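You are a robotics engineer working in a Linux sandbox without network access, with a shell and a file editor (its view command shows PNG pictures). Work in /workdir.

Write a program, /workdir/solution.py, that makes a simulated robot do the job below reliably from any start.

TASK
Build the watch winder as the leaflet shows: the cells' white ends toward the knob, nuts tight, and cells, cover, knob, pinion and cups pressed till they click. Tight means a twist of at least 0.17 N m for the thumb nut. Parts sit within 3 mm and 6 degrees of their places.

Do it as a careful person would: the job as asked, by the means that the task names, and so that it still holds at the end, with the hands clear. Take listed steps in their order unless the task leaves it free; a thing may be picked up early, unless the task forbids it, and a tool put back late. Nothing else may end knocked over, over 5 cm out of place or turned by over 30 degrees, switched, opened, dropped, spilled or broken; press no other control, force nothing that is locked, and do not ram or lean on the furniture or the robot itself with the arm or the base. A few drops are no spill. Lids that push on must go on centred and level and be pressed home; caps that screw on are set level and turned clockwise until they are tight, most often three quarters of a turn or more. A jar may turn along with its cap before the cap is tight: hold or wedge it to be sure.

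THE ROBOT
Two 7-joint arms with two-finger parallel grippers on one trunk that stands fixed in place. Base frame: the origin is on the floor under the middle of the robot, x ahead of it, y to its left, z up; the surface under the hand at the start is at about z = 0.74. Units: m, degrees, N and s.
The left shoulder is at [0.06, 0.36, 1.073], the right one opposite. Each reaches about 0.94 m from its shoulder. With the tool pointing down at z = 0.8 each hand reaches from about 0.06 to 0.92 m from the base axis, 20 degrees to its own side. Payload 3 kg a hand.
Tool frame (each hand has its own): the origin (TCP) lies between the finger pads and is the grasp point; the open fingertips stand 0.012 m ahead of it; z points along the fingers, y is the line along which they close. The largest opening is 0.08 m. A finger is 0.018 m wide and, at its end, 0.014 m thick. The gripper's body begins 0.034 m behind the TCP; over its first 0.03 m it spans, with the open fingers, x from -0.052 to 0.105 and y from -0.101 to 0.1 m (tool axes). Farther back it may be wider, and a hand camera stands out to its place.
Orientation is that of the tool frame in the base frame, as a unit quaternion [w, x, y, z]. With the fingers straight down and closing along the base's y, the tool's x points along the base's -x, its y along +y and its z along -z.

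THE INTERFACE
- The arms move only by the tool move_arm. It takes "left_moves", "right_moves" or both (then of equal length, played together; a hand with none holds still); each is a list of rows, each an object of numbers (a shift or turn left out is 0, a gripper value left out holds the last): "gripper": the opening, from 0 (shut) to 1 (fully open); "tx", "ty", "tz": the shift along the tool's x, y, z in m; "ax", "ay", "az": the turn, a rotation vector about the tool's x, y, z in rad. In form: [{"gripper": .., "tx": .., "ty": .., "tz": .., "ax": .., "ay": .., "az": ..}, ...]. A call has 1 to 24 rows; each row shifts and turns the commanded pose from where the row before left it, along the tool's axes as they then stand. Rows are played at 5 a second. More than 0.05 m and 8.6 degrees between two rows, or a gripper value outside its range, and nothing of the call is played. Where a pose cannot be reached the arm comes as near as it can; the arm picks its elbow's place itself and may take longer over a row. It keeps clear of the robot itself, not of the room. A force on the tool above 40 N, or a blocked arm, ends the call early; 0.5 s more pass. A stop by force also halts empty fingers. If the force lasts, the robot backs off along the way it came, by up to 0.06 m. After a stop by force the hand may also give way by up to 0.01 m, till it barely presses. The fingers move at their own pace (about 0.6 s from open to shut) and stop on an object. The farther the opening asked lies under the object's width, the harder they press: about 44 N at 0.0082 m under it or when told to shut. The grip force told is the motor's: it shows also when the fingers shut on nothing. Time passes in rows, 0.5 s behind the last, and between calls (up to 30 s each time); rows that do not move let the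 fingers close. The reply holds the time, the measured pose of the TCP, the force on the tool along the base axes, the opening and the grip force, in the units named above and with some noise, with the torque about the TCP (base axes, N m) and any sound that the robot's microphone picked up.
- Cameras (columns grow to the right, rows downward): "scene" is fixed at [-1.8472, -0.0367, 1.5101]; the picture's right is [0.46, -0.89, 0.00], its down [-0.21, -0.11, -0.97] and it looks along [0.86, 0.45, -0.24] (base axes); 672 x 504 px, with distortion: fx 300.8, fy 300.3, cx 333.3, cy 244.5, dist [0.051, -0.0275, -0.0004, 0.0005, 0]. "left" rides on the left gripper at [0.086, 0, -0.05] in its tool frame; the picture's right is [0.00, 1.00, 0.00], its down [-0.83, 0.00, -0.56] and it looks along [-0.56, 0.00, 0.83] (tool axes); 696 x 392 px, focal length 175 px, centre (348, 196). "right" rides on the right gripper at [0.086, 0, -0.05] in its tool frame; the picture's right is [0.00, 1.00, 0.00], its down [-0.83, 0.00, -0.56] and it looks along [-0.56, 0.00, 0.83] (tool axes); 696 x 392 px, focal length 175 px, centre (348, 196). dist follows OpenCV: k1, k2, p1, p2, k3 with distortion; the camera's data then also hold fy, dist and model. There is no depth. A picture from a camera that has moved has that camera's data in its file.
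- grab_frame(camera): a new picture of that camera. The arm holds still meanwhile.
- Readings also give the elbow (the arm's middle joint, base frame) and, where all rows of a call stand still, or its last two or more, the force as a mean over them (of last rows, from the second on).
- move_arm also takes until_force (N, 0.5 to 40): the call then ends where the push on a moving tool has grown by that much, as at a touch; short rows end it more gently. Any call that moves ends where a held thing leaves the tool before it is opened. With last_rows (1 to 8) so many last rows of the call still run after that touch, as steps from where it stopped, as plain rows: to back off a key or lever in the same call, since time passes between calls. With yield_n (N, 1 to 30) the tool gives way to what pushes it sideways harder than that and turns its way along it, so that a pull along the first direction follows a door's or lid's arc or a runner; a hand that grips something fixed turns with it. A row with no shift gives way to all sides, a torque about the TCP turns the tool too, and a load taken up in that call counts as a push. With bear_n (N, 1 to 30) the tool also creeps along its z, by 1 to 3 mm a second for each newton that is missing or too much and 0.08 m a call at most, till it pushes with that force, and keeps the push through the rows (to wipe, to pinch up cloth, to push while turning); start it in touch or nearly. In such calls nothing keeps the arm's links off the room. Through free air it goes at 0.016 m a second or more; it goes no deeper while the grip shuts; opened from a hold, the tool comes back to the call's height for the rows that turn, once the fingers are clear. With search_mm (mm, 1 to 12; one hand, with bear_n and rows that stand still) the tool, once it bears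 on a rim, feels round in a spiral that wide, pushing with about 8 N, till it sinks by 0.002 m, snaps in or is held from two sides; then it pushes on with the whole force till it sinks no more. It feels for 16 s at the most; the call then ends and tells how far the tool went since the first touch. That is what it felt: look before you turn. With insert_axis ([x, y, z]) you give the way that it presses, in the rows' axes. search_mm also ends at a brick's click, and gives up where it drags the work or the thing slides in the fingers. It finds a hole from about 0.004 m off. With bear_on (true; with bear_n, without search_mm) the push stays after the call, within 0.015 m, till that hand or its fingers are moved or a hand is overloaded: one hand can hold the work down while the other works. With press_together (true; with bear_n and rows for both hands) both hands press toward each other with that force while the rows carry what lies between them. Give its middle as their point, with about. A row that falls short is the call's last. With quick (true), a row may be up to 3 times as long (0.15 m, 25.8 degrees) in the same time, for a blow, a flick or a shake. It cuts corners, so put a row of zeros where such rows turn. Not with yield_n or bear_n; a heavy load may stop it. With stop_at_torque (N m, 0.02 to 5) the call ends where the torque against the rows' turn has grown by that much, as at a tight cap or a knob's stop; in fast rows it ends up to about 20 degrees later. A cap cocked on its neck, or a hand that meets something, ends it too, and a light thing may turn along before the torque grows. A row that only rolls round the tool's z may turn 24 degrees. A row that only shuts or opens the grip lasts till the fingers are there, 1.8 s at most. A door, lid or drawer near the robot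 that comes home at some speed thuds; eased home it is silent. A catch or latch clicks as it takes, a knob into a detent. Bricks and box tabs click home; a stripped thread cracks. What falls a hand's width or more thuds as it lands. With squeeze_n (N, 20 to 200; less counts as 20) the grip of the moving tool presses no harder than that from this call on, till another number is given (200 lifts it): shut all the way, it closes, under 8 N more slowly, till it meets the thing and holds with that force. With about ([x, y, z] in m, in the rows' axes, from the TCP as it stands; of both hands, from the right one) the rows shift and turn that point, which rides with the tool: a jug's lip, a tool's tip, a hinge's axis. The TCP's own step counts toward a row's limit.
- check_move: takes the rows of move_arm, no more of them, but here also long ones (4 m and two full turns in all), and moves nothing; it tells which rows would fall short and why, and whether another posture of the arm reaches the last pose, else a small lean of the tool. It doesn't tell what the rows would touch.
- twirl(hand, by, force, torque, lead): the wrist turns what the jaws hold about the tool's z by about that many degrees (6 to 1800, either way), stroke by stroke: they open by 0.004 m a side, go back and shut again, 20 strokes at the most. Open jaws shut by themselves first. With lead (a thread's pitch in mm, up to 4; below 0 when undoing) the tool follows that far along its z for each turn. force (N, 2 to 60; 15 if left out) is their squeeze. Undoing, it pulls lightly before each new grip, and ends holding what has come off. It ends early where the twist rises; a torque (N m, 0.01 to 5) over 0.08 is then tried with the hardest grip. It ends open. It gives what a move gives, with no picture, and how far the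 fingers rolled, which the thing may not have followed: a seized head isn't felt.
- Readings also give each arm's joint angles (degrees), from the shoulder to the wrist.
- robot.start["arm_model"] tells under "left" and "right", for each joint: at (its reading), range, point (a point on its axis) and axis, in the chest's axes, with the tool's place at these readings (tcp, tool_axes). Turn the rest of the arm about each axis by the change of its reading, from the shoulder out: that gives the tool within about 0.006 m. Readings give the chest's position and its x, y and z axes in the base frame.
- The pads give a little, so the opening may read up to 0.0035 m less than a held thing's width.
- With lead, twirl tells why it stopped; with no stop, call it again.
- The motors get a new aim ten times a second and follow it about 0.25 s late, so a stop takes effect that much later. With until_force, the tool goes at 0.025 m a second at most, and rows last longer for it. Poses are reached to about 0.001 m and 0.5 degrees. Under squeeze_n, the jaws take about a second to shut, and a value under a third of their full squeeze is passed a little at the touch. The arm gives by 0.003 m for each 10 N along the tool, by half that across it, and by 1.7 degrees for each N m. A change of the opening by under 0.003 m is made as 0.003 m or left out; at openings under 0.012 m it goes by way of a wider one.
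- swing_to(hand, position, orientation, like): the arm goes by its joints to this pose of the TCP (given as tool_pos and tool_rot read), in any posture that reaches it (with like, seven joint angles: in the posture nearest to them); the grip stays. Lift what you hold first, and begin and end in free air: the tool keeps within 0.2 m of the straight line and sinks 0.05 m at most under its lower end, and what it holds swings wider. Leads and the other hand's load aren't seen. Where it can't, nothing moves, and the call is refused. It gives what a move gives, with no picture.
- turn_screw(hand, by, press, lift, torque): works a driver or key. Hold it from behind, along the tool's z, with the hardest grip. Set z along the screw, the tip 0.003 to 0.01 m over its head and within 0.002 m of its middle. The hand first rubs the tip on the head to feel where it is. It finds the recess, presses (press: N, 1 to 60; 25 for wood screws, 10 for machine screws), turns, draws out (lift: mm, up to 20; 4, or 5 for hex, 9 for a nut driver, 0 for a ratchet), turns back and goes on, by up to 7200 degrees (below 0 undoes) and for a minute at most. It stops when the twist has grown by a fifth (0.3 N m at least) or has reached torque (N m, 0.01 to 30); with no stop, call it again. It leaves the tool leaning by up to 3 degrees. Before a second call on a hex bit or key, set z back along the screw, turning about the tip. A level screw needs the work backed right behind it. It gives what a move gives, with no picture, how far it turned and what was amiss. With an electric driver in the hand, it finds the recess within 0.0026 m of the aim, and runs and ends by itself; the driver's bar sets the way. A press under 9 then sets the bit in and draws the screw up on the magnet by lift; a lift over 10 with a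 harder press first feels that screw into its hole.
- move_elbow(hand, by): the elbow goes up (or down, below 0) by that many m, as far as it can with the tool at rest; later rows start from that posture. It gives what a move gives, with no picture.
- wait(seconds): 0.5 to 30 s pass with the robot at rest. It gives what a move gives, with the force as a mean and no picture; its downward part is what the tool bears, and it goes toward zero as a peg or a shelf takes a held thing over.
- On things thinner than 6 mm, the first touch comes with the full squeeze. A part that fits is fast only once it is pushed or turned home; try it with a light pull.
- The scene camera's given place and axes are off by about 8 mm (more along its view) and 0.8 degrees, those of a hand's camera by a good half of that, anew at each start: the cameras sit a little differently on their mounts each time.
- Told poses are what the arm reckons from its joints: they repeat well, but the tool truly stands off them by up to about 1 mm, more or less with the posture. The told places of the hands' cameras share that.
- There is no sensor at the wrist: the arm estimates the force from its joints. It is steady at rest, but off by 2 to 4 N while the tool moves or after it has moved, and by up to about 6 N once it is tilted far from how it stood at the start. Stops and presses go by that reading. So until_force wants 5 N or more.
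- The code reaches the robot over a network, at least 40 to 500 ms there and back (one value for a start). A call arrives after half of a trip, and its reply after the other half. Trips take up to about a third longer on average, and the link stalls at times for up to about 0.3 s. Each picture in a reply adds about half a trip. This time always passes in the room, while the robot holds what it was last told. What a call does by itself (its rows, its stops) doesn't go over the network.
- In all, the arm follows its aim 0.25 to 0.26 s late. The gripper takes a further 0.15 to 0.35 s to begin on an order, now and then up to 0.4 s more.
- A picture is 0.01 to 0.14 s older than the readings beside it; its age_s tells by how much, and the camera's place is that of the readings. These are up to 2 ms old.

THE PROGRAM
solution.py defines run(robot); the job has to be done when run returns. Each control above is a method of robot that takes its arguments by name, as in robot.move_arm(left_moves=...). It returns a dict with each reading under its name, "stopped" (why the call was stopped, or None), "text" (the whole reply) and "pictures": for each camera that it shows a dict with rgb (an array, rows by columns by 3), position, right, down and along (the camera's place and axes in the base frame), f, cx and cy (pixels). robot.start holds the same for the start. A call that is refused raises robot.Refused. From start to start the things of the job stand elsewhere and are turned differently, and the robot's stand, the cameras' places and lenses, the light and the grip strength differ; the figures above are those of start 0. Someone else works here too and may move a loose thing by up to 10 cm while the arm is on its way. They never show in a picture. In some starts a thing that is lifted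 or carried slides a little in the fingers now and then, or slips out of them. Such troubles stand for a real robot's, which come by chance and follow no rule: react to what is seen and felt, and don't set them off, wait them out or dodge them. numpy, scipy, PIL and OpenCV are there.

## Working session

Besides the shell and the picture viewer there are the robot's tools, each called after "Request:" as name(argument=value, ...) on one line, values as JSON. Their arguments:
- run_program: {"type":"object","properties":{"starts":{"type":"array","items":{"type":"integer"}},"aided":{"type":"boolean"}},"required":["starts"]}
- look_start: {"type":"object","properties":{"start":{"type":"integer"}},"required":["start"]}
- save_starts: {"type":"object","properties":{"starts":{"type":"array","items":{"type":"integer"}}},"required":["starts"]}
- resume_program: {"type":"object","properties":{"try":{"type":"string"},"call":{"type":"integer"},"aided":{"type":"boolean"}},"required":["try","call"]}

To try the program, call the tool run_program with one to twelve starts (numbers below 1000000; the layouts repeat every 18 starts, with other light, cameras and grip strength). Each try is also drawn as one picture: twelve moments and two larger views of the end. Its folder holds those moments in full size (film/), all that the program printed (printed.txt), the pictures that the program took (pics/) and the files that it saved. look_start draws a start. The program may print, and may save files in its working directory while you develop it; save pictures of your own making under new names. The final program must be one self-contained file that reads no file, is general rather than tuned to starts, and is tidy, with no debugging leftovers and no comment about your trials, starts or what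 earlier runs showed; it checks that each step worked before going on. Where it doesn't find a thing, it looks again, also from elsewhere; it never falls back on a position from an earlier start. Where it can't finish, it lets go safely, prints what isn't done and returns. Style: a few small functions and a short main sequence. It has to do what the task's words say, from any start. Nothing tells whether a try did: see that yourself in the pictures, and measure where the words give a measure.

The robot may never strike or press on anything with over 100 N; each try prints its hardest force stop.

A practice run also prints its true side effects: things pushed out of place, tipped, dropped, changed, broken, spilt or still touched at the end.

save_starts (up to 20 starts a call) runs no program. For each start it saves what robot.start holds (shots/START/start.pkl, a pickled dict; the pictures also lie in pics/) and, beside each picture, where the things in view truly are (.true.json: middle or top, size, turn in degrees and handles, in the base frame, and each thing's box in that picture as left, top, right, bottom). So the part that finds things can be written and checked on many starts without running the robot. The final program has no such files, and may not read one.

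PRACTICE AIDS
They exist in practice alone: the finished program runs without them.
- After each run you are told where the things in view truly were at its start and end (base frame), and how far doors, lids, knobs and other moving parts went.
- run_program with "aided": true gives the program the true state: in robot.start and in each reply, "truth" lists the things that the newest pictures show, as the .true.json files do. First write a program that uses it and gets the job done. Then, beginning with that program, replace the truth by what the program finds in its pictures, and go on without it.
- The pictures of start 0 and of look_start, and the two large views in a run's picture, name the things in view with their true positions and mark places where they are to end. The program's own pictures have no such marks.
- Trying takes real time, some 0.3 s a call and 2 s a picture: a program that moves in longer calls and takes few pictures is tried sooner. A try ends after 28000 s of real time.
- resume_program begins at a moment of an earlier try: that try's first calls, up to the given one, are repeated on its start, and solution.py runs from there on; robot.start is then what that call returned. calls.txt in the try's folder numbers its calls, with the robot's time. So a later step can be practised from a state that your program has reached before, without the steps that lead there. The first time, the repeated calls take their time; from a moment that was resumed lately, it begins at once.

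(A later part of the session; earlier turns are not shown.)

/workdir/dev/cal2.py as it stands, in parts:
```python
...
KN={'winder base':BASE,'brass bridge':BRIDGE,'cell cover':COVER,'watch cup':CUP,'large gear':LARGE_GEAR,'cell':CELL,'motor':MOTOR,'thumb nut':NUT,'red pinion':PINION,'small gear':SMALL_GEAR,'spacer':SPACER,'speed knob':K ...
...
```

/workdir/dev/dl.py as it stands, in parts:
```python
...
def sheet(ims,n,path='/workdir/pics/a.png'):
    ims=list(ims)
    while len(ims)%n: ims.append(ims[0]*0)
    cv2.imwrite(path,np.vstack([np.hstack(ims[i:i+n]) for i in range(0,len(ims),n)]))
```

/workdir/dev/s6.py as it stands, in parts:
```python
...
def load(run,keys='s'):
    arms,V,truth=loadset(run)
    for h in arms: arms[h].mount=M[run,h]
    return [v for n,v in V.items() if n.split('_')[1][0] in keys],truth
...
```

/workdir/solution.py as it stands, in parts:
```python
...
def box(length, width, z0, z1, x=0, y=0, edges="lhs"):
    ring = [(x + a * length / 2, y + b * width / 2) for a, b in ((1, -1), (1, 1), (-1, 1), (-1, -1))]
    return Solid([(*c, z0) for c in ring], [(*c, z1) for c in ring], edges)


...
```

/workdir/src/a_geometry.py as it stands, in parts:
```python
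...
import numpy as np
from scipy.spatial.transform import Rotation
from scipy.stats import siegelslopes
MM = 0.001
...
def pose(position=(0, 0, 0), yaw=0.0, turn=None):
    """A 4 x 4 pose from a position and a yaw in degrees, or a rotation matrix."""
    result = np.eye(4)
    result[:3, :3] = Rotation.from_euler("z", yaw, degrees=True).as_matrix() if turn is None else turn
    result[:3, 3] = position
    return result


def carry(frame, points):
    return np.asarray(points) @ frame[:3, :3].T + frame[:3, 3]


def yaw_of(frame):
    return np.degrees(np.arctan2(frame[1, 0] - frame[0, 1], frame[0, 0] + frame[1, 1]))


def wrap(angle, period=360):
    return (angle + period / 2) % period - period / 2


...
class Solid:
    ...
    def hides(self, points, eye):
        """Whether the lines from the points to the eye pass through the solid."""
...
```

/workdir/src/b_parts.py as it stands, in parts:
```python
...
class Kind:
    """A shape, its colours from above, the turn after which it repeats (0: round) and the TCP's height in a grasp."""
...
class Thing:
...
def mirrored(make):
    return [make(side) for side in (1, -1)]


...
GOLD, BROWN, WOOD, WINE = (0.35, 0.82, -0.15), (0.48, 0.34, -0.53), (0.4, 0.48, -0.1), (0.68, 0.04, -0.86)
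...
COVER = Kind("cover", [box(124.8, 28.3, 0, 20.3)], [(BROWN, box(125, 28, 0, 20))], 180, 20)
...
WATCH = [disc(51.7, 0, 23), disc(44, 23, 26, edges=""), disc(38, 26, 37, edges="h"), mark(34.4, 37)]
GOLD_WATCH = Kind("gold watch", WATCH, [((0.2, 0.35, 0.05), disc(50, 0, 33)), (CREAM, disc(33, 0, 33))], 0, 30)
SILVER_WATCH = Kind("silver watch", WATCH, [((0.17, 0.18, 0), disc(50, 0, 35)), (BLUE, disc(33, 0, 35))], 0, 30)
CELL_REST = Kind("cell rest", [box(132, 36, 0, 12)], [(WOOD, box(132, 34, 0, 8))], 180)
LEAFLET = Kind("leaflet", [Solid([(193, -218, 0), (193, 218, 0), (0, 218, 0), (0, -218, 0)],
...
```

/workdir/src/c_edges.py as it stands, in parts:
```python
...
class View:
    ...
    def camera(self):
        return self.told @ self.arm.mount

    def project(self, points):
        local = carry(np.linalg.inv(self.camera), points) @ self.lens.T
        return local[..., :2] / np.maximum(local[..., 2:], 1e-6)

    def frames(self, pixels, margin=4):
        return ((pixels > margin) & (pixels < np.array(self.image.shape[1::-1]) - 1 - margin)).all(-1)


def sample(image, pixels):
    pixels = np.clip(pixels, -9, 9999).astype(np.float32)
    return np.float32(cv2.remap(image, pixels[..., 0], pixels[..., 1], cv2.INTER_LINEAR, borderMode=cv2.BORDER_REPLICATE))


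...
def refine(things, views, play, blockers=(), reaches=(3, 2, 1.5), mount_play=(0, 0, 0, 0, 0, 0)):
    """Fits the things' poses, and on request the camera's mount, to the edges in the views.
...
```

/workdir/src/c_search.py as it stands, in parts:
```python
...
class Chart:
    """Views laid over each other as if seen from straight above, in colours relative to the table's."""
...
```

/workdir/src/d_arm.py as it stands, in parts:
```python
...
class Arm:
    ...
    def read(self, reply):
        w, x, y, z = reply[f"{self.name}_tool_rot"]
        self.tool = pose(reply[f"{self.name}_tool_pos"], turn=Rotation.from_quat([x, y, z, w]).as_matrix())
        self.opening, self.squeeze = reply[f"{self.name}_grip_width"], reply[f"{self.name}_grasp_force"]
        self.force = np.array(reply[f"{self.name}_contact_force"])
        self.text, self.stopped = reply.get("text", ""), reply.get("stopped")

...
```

View /workdir/pics/a.png

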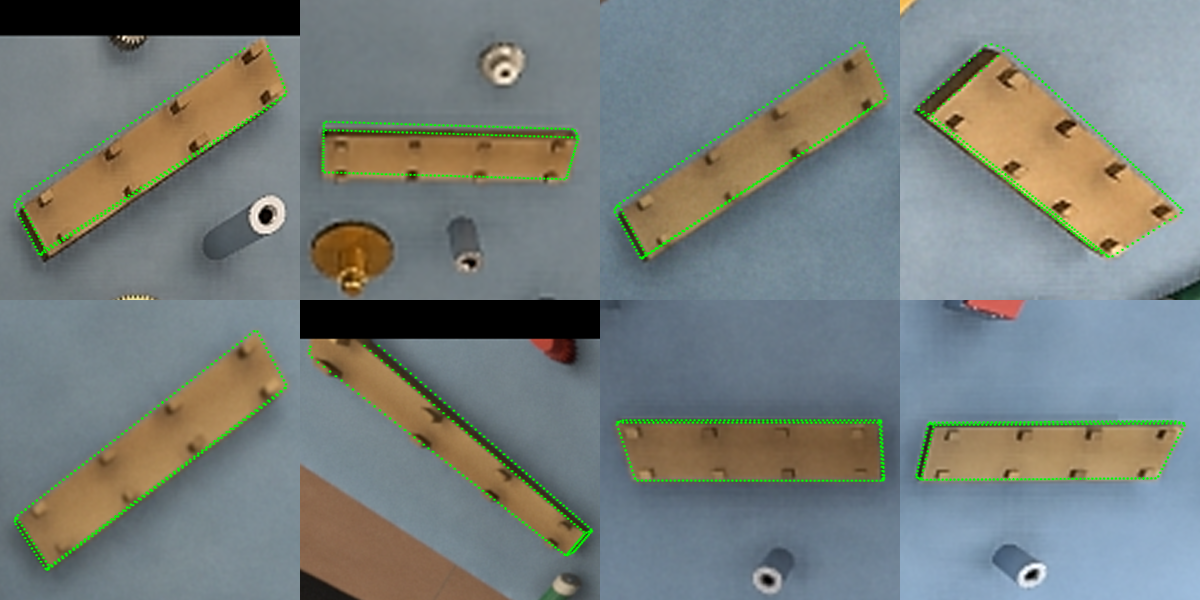

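```bash
cd /workdir && python3 - <<'EOF'
a=open('src/b_parts.py').read()
a=a.replace('CELL_REST = Kind("cell rest", [box(132, 36, 0, 12)], [(WOOD, box(132, 34, 0, 8))], 180)','''CELL_REST = Kind("cell rest", [box(132, 28, 0, 7.8), box(128, 26, 7.8, 15, edges="")], [(WOOD, box(132, 28, 0, 8))], 180)
BRIDGE_REST = Kind("bridge rest", [box(162, 50, 0, 5), *mirrored(lambda s: box(14, 58, 0, 14, 72 * s))])''')
open('src/b_parts.py','w').write(a)
EOF
cd dev && cat > s8.py <<'EOF'
from s6 import *
ims=[]
def crop(v,P,z,res=0.0004,n=180):
    g=(np.indices((n,n))[::-1].transpose(1,2,0)-n/2+0.5)*res*[1,-1]
    return sample(v.image,v.project(carry(P,np.insert(g,2,z,2)))).astype(np.uint8)[...,::-1].copy()
C=[]
for run in RUNS:
    vs,truth=load(run,'sc')
    for t in truth:
        if 'watch' in t['name'] and 'cup' not in t['name']:
            P=pose([*t['centre'][:2],0.74],t['yaw'])
            for v in vs:
                d=v.camera[:3,3]-P[:3,3]
                if v.frames(v.project(P[:3,3]),30): C.append((np.linalg.norm(d)*(1+np.hypot(*d[:2])/d[2]),t['name'],crop(v,P,0.034),np.degrees(np.arctan2(np.hypot(*d[:2]),d[2])),np.linalg.norm(d)))
for name in('gold watch','silver watch'):
    for c in sorted([c for c in C if c[1]==name],key=lambda c:c[0])[:12]:
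        cv2.putText(c[2],'%.0f %.0f'%(c[3],c[4]*1000),(2,12),0,0.4,(0,255,0)); ims.append(cv2.resize(c[2],None,fx=1.5,fy=1.5))
sheet(ims,6)
EOF
python3 s8.py; ls ../runs/003_start16 ../runs/009_start16 ../runs/021_start16 | grep -v png | tr '\n' ' '
```

```text
../runs/003_start16: calls.txt film pics printed.txt solution.py v_b_0.pkl v_b_0b.pkl v_b_0c.pkl v_b_0n.pkl v_b_45.pkl v_b_90.pkl v_b_c0.pkl v_b_c1.pkl v_b_c2.pkl v_b_c3.pkl v_b_c4.pkl v_b_m45.pkl v_b_m90.pkl v_b_top.pkl v_brass_bridge_a.pkl v_brass_bridge_c.pkl v_cell_a.pkl v_cell_b.pkl v_cell_c.pkl v_cell_cover_a.pkl v_cell_cover_b.pkl v_cell_cover_c.pkl v_gold_watch_a.pkl v_gold_watch_b.pkl v_gold_watch_c.pkl v_large_gear_a.pkl v_large_gear_b.pkl v_large_gear_c.pkl v_motor_a.pkl v_motor_b.pkl v_motor_c.pkl v_silver_watch_a.pkl v_silver_watch_b.pkl v_silver_watch_c.pkl v_spacer_a.pkl v_spacer_b.pkl v_spacer_c.pkl v_speed_knob_a.pkl v_speed_knob_b.pkl v_speed_knob_c.pkl v_thumb_nut_a.pkl v_thumb_nut_b.pkl v_thumb_nut_c.pkl v_up.pkl v_watch_cup_a.pkl v_watch_cup_b.pkl v_watch_cup_c.pkl  ../runs/009_start16: calls.txt film pics printed.txt solution.py v_left_c0.pkl v_left_c1.pkl v_left_c2.pkl v_left_c3.pkl v_left_c4.pkl v_left_cell_0.pkl v_left_cell_1.pkl v_left_cell_2.pkl v_left_cell_cover_0.pkl v_left_cell_cover_1.pkl v_left_cell_cover_2.pkl v_left_large_gear_0.pkl v_left_large_gear_1.pkl v_left_large_gear_2.pkl v_left_motor_0.pkl v_left_motor_1.pkl v_left_motor_2.pkl v_left_red_pinion_0.pkl v_left_red_pinion_1.pkl v_left_red_pinion_2.pkl v_left_small_gear_0.pkl v_left_small_gear_1.pkl v_left_small_gear_2.pkl v_left_spacer_0.pkl v_left_spacer_1.pkl v_left_spacer_2.pkl v_left_top.pkl v_right_bridge_0.pkl v_right_bridge_1.pkl v_right_bridge_2.pkl v_right_c0.pkl v_right_c1.pkl v_right_c2.pkl v_right_c3.pkl v_right_c4.pkl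  ../runs/021_start16: calls.txt film log.txt pics printed.txt solution.py v_right_1_over.pkl v_right_2_done.pkl v_right_3_over.pkl v_right_4_done.pkl v_right_a.pkl 
```

View /workdir/pics/a.png

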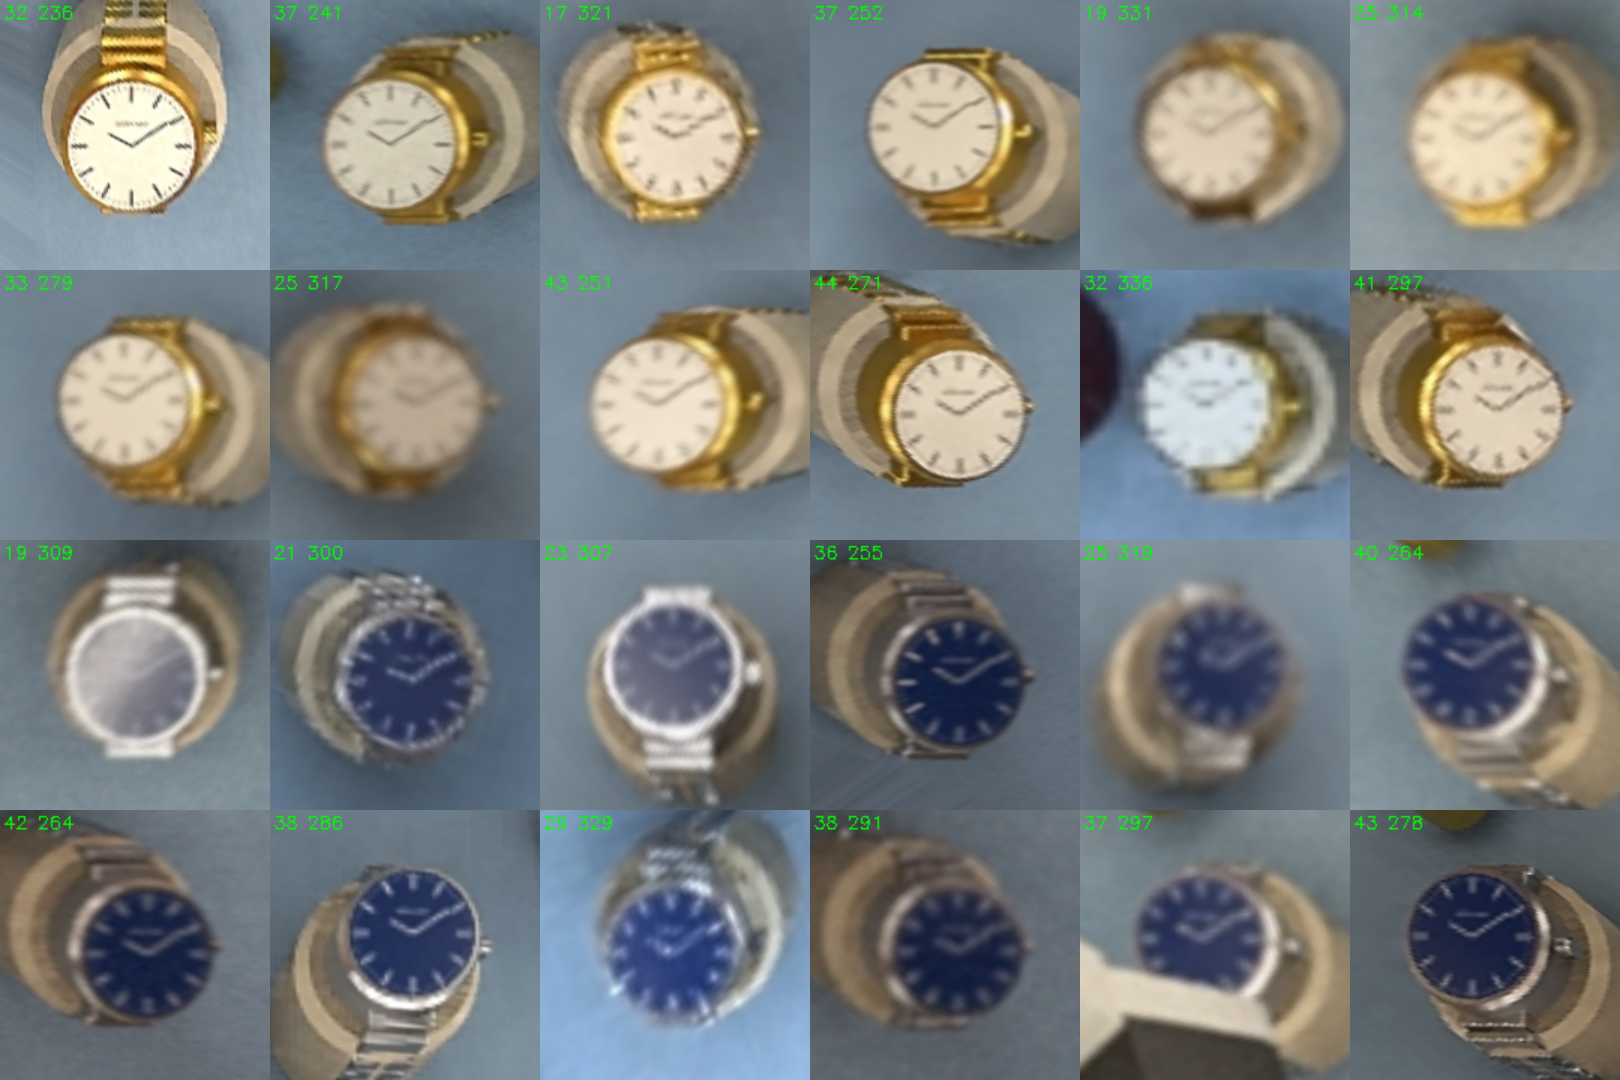

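```bash
cd /workdir && cat >> src/c_search.py <<'EOF'


def turn_to_crown(watch, views):
    """Sets a watch's x toward its crown: the hands tell roughly where that is, the hour marks exactly."""
    angles, hands, marks = np.radians(np.arange(360)), 0, 0
    spokes = np.stack([np.cos(angles), np.sin(angles), 0 * angles], 1)
    for view in views:
        grey = sample(view.image, view.project(carry(watch.pose, np.arange(3, 16)[:, None, None] * MM * spokes + (0, 0, 37 * MM)))).sum(2)
        contrast = abs(grey - median_filter(grey, (1, 91), mode="wrap"))
        hands += np.roll(contrast[:10].mean(0), -33) + np.roll(contrast[:6].mean(0), -148)
        marks += contrast[10:].mean(0) @ np.exp(12j * angles)
    rough = gaussian_filter1d(hands, 4, mode="wrap").argmax()
    watch.pose = watch.pose @ pose(yaw=rough + wrap(np.angle(marks, deg=True) / 12 - rough, 30))
    return rough
EOF
sed -i 's/^from scipy.spatial.transform import Rotation/from scipy.ndimage import gaussian_filter1d, median_filter\n&/' src/a_geometry.py
cd dev && cat > s9.py <<'EOF'
from s6 import *
out=[]
for run in RUNS:
    vs,truth=load(run,'sc')
    for t in truth:
        if 'watch' in t['name'] and 'cup' not in t['name']:
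            P=pose([*t['centre'][:2],0.74],t['yaw'])
            w=sorted([v for v in vs if v.frames(v.project(P[:3,3]),30) and not v.hand.hides(P[None,:3,3]+[0,0,.037],v.camera[:3,3])[0]],key=lambda v:np.linalg.norm(v.camera[:3,3]-P[:3,3]))[:2]
            T=Thing(KN[t['name']],P.copy()); a=refine([T],w,(2,2,0,0,0,0)); r=turn_to_crown(T,w)
            out.append('%s %.0f:%d/%.0f'%(t['name'][0],np.linalg.norm(w[0].camera[:3,3]-P[:3,3])*1000,wrap(r),wrap(yaw_of(T.pose)-t['yaw'])))
print(' | '.join(out))
p=pickle.load(open('../runs/003_start16/v_gold_watch_a.pkl','rb')); print(p.keys())
EOF
python3 s9.py
```

```text
g 296:3/0 | s 264:6/-0 | g 236:-1/0 | s 307:-3/-0 | g 271:3/0 | s 286:1/-0 | g 354:-87/-91 | s 300:0/0 | g 336:-2/1 | s 326:2/0 | g 317:-2/1 | s 319:-99/-84 | g 344:-60/-67 | s 255:-1/-0 | g 353:-15/-2 | s 309:-17/-28 | g 342:-2/-1 | s 357:-1/-0 | g 307:8/-0 | s 314:2/-0 | g 382:-1/2 | s 338:-2/0 | g 251:0/0 | s 307:-5/-7
dict_keys(['position', 'right', 'down', 'along', 'f', 'cx', 'cy', 'age_s', 'rgb', 'tool_pos', 'tool_R', 'truth', 'grip'])
```

```bash
cd /workdir
cat src/c_search.py; tail -8 src/b_parts.py; ls dev/lay*
```

```text
# ---------------------------------------------------------------- finding by colour

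class Chart:
    """Views laid over each other as if seen from straight above, in colours relative to the table's."""

    def __init__(self, views, table=None, screens=(), low=(0.24, -0.72), high=(1.2, 0.64)):
        self.views, self.low, self.high = views, np.array(low), np.array(high)
        self.layers = [weighted_colours(view, table, screens) for view in views]

    def colours(self, height, grid):
        plane = np.array([[grid, 0, self.low[0]], [0, grid, self.low[1]], [0, 0, TABLE + height], [0, 0, 1]])
        total = sum(cv2.warpPerspective(layer, view.lens @ np.linalg.inv(view.camera)[:3] @ plane,
                                        np.int32((self.high - self.low) / grid), flags=cv2.INTER_LINEAR | cv2.WARP_INVERSE_MAP)
                    for view, layer in zip(self.views, self.layers))
        return total[..., :3] / (total[..., 3:] + 1e-12), total[..., 3] > 0

    def table(self, grid=3 * MM):
        """The outline of the table top, and the leaflet: it stands where the bare top ends nearest."""
        colours, seen = self.colours(0, grid)
        bare = cv2.morphologyEx(np.uint8(seen & (np.linalg.norm(colours[..., :2], axis=2) < 0.14)), cv2.MORPH_OPEN, np.ones((5, 5)))
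        rim = max(cv2.findContours(bare, cv2.RETR_EXTERNAL, cv2.CHAIN_APPROX_NONE)[0], key=cv2.contourArea)[:, 0]
        ends = np.array([(rim[rim[:, 1] == row, 0].max(), row) for row in np.unique(rim[:, 1])]) * grid + self.low
        rows = int(0.42 / grid)
        foot = ends[np.convolve(ends[:, 0], np.ones(rows), "valid").argmin():][:rows]
        slope, offset = siegelslopes(foot[:, 0], foot[:, 1])
        middle = np.mean(np.percentile(ends[abs(ends[:, 0] - offset - slope * ends[:, 1]) < 2 * grid, 1], (5, 95)))
        leaflet = Thing(LEAFLET, pose((offset + slope * middle, middle, TABLE), -np.degrees(np.arctan(slope))))
        corners = cv2.boxPoints(cv2.minAreaRect(rim)) * grid + self.low
        return Solid(*[np.insert(corners, 2, z, 1) / MM for z in (0, 2)], edges=""), leaflet

    def matches(self, kind, claimed, count):
        """The best places for a kind on the table outside the claimed things, as scores and things."""
        grid = np.clip(kind.size / 20, 3 * MM, 5 * MM) if kind.period else 1.5 * MM
        height = kind.patches[0][1].corners[-1, 2]
        colours = self.colours(height, grid)[0]
        planes, energy = cv2.split(colours), (colours ** 2).sum(2)
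        best, turn = np.zeros((2, *energy.shape), np.float32)
        for yaw in np.arange(0, kind.period or 1, np.degrees(2 * grid / kind.size)):
            paint, mask = template(kind, yaw, grid)
            overlap = sum(cv2.filter2D(plane, -1, paint[..., c]) for c, plane in enumerate(planes))
            score = 2 * overlap / ((paint ** 2).sum() + cv2.filter2D(energy, -1, mask))
            turn[score > best], best = yaw, np.maximum(best, score)
        for _ in range(count):
            for thing in claimed:
                hull = cv2.convexHull(np.int32((carry(thing.pose, thing.kind.corners)[:, :2] - self.low) / grid))
                cv2.polylines(cv2.fillConvexPoly(best, hull, 0), [hull], True, 0, int(np.ptp(kind.corners[:, 1]) * 0.8 / grid))
            row, column = np.unravel_index(best.argmax(), best.shape)
            place = *(self.low + grid * np.array([column, row])), TABLE + max(0, height - kind.height)
            claimed = [Thing(kind, pose(place, turn[row, column]))]
            yield best[row, column], claimed[0]

    def find(self, kind, claimed, count):
        """Up to so many things of a kind that match by their colours and by their edges."""
        rated = []
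        for score, thing in list(self.matches(kind, claimed, count + 4)):
            views = sorted(self.views, key=lambda view: np.linalg.norm(view.camera[:3, 3] - thing.place)
                           - view.frames(view.project(thing.place), 20))[:2]
            agreement = refine([thing], views, (3, 3, 0, 0, 0, 4 * bool(kind.period)), reaches=(5, 3, 2, 1.5))
            rated.append((score * agreement, thing, score, agreement))
        return sorted(rated, key=lambda pair: -pair[0])


def weighted_colours(view, table, screens):
    """A view's colours times their weights, and the weights: highest straight under the camera."""
    eye = view.camera[:3, 3]
    pixels = np.indices(view.image.shape[:2])[::-1].transpose(1, 2, 0)
    rays = unit(np.insert(pixels, 2, 1, 2) @ (view.camera[:3, :3] @ np.linalg.inv(view.lens)).T)
    weight = np.float32(np.clip(-rays[..., 2], 0, 1) ** 10 / (eye[2] - TABLE) ** 2)
    if table:
        weight *= table.holds(eye + rays * (TABLE - eye[2]) / np.minimum(rays[..., 2:], -0.01), -12 * MM)
    for thing in (view.hand, *screens):
        for solid in thing.kind.solids:
            points = carry(thing.pose, solid.cloud)
            points = points[(points - eye) @ view.camera[:3, 2] > 0.01]
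            if len(points):
                cv2.fillConvexPoly(weight, cv2.convexHull(np.int32(view.project(points))), 0)
    spots = view.project(list(itertools.product(np.arange(0.5, 0.85, 0.01), np.arange(-0.55, 0.5, 0.01), [TABLE])))
    spots = spots[np.argsort(-sample(weight, spots[None])[0] * view.frames(spots))[:1200]]
    colours = np.log(np.float32(view.image) + 8)
    colours -= np.median(sample(colours, spots[None])[0], 0)
    return np.dstack([colours @ np.float32([[1, 0, 1 / 6], [-1, 1, 1 / 6], [0, -1, 1 / 6]]) * weight[..., None], weight])


def template(kind, yaw, grid):
    """A kind's colours from above, and a mask of it with a narrow rim."""
    half = int(kind.size / grid) + 5
    paint = np.zeros((8 * half + 4, 8 * half + 4, 4), np.float32)
    for (red, green, lightness), solid in kind.patches:
        corners = carry(pose(yaw=yaw), solid.corners)[:, :2] / grid * 4 + 4 * half + 1.5
        cv2.fillConvexPoly(paint, cv2.convexHull(np.int32(corners * 16)), (red, green, lightness / 2, 1), shift=4)
    paint = cv2.resize(paint, None, fx=0.25, fy=0.25, interpolation=cv2.INTER_AREA)
    return paint[..., :3], np.float32(cv2.distanceTransform(np.uint8(paint[..., 3] < 0.5), cv2.DIST_L2, 3) <= 4)


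def turn_to_crown(watch, views):
    """Sets a watch's x toward its crown: the hands tell roughly where that is, the hour marks exactly."""
    angles, hands, marks = np.radians(np.arange(360)), 0, 0
    spokes = np.stack([np.cos(angles), np.sin(angles), 0 * angles], 1)
    for view in views:
        grey = sample(view.image, view.project(carry(watch.pose, np.arange(3, 16)[:, None, None] * MM * spokes + (0, 0, 37 * MM)))).sum(2)
        contrast = abs(grey - median_filter(grey, (1, 91), mode="wrap"))
        hands += np.roll(contrast[:10].mean(0), -33) + np.roll(contrast[:6].mean(0), -148)
        marks += contrast[10:].mean(0) @ np.exp(12j * angles)
    rough = gaussian_filter1d(hands, 4, mode="wrap").argmax()
    watch.pose = watch.pose @ pose(yaw=rough + wrap(np.angle(marks, deg=True) / 12 - rough, 30))
    return rough
CUP = Kind("cup", [disc(57.8, 2, 27), mark(53, 27)], [(WINE, disc(58, 0, 20))], 0, 24)
WATCH = [disc(51.7, 0, 23), disc(44, 23, 26, edges=""), disc(38, 26, 37, edges="h"), mark(34.4, 37)]
GOLD_WATCH = Kind("gold watch", WATCH, [((0.2, 0.35, 0.05), disc(50, 0, 33)), (CREAM, disc(33, 0, 33))], 0, 30)
SILVER_WATCH = Kind("silver watch", WATCH, [((0.17, 0.18, 0), disc(50, 0, 35)), (BLUE, disc(33, 0, 35))], 0, 30)
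CELL_REST = Kind("cell rest", [box(132, 28, 0, 7.8), box(128, 26, 7.8, 15, edges="")], [(WOOD, box(132, 28, 0, 8))], 180)
BRIDGE_REST = Kind("bridge rest", [box(162, 50, 0, 5), *mirrored(lambda s: box(14, 58, 0, 14, 72 * s))])
LEAFLET = Kind("leaflet", [Solid([(193, -218, 0), (193, 218, 0), (0, 218, 0), (0, -218, 0)],
                                 [(97, -218, 265), (97, 218, 265), (96, 218, 265), (96, -218, 265)])])
dev/lay_0.pkl
dev/lay_1.pkl
dev/lay_10.pkl
dev/lay_11.pkl
dev/lay_13.pkl
dev/lay_14.pkl
dev/lay_17.pkl
dev/lay_2.pkl
dev/lay_3.pkl
dev/lay_4.pkl
dev/lay_5.pkl
dev/lay_7.pkl
```

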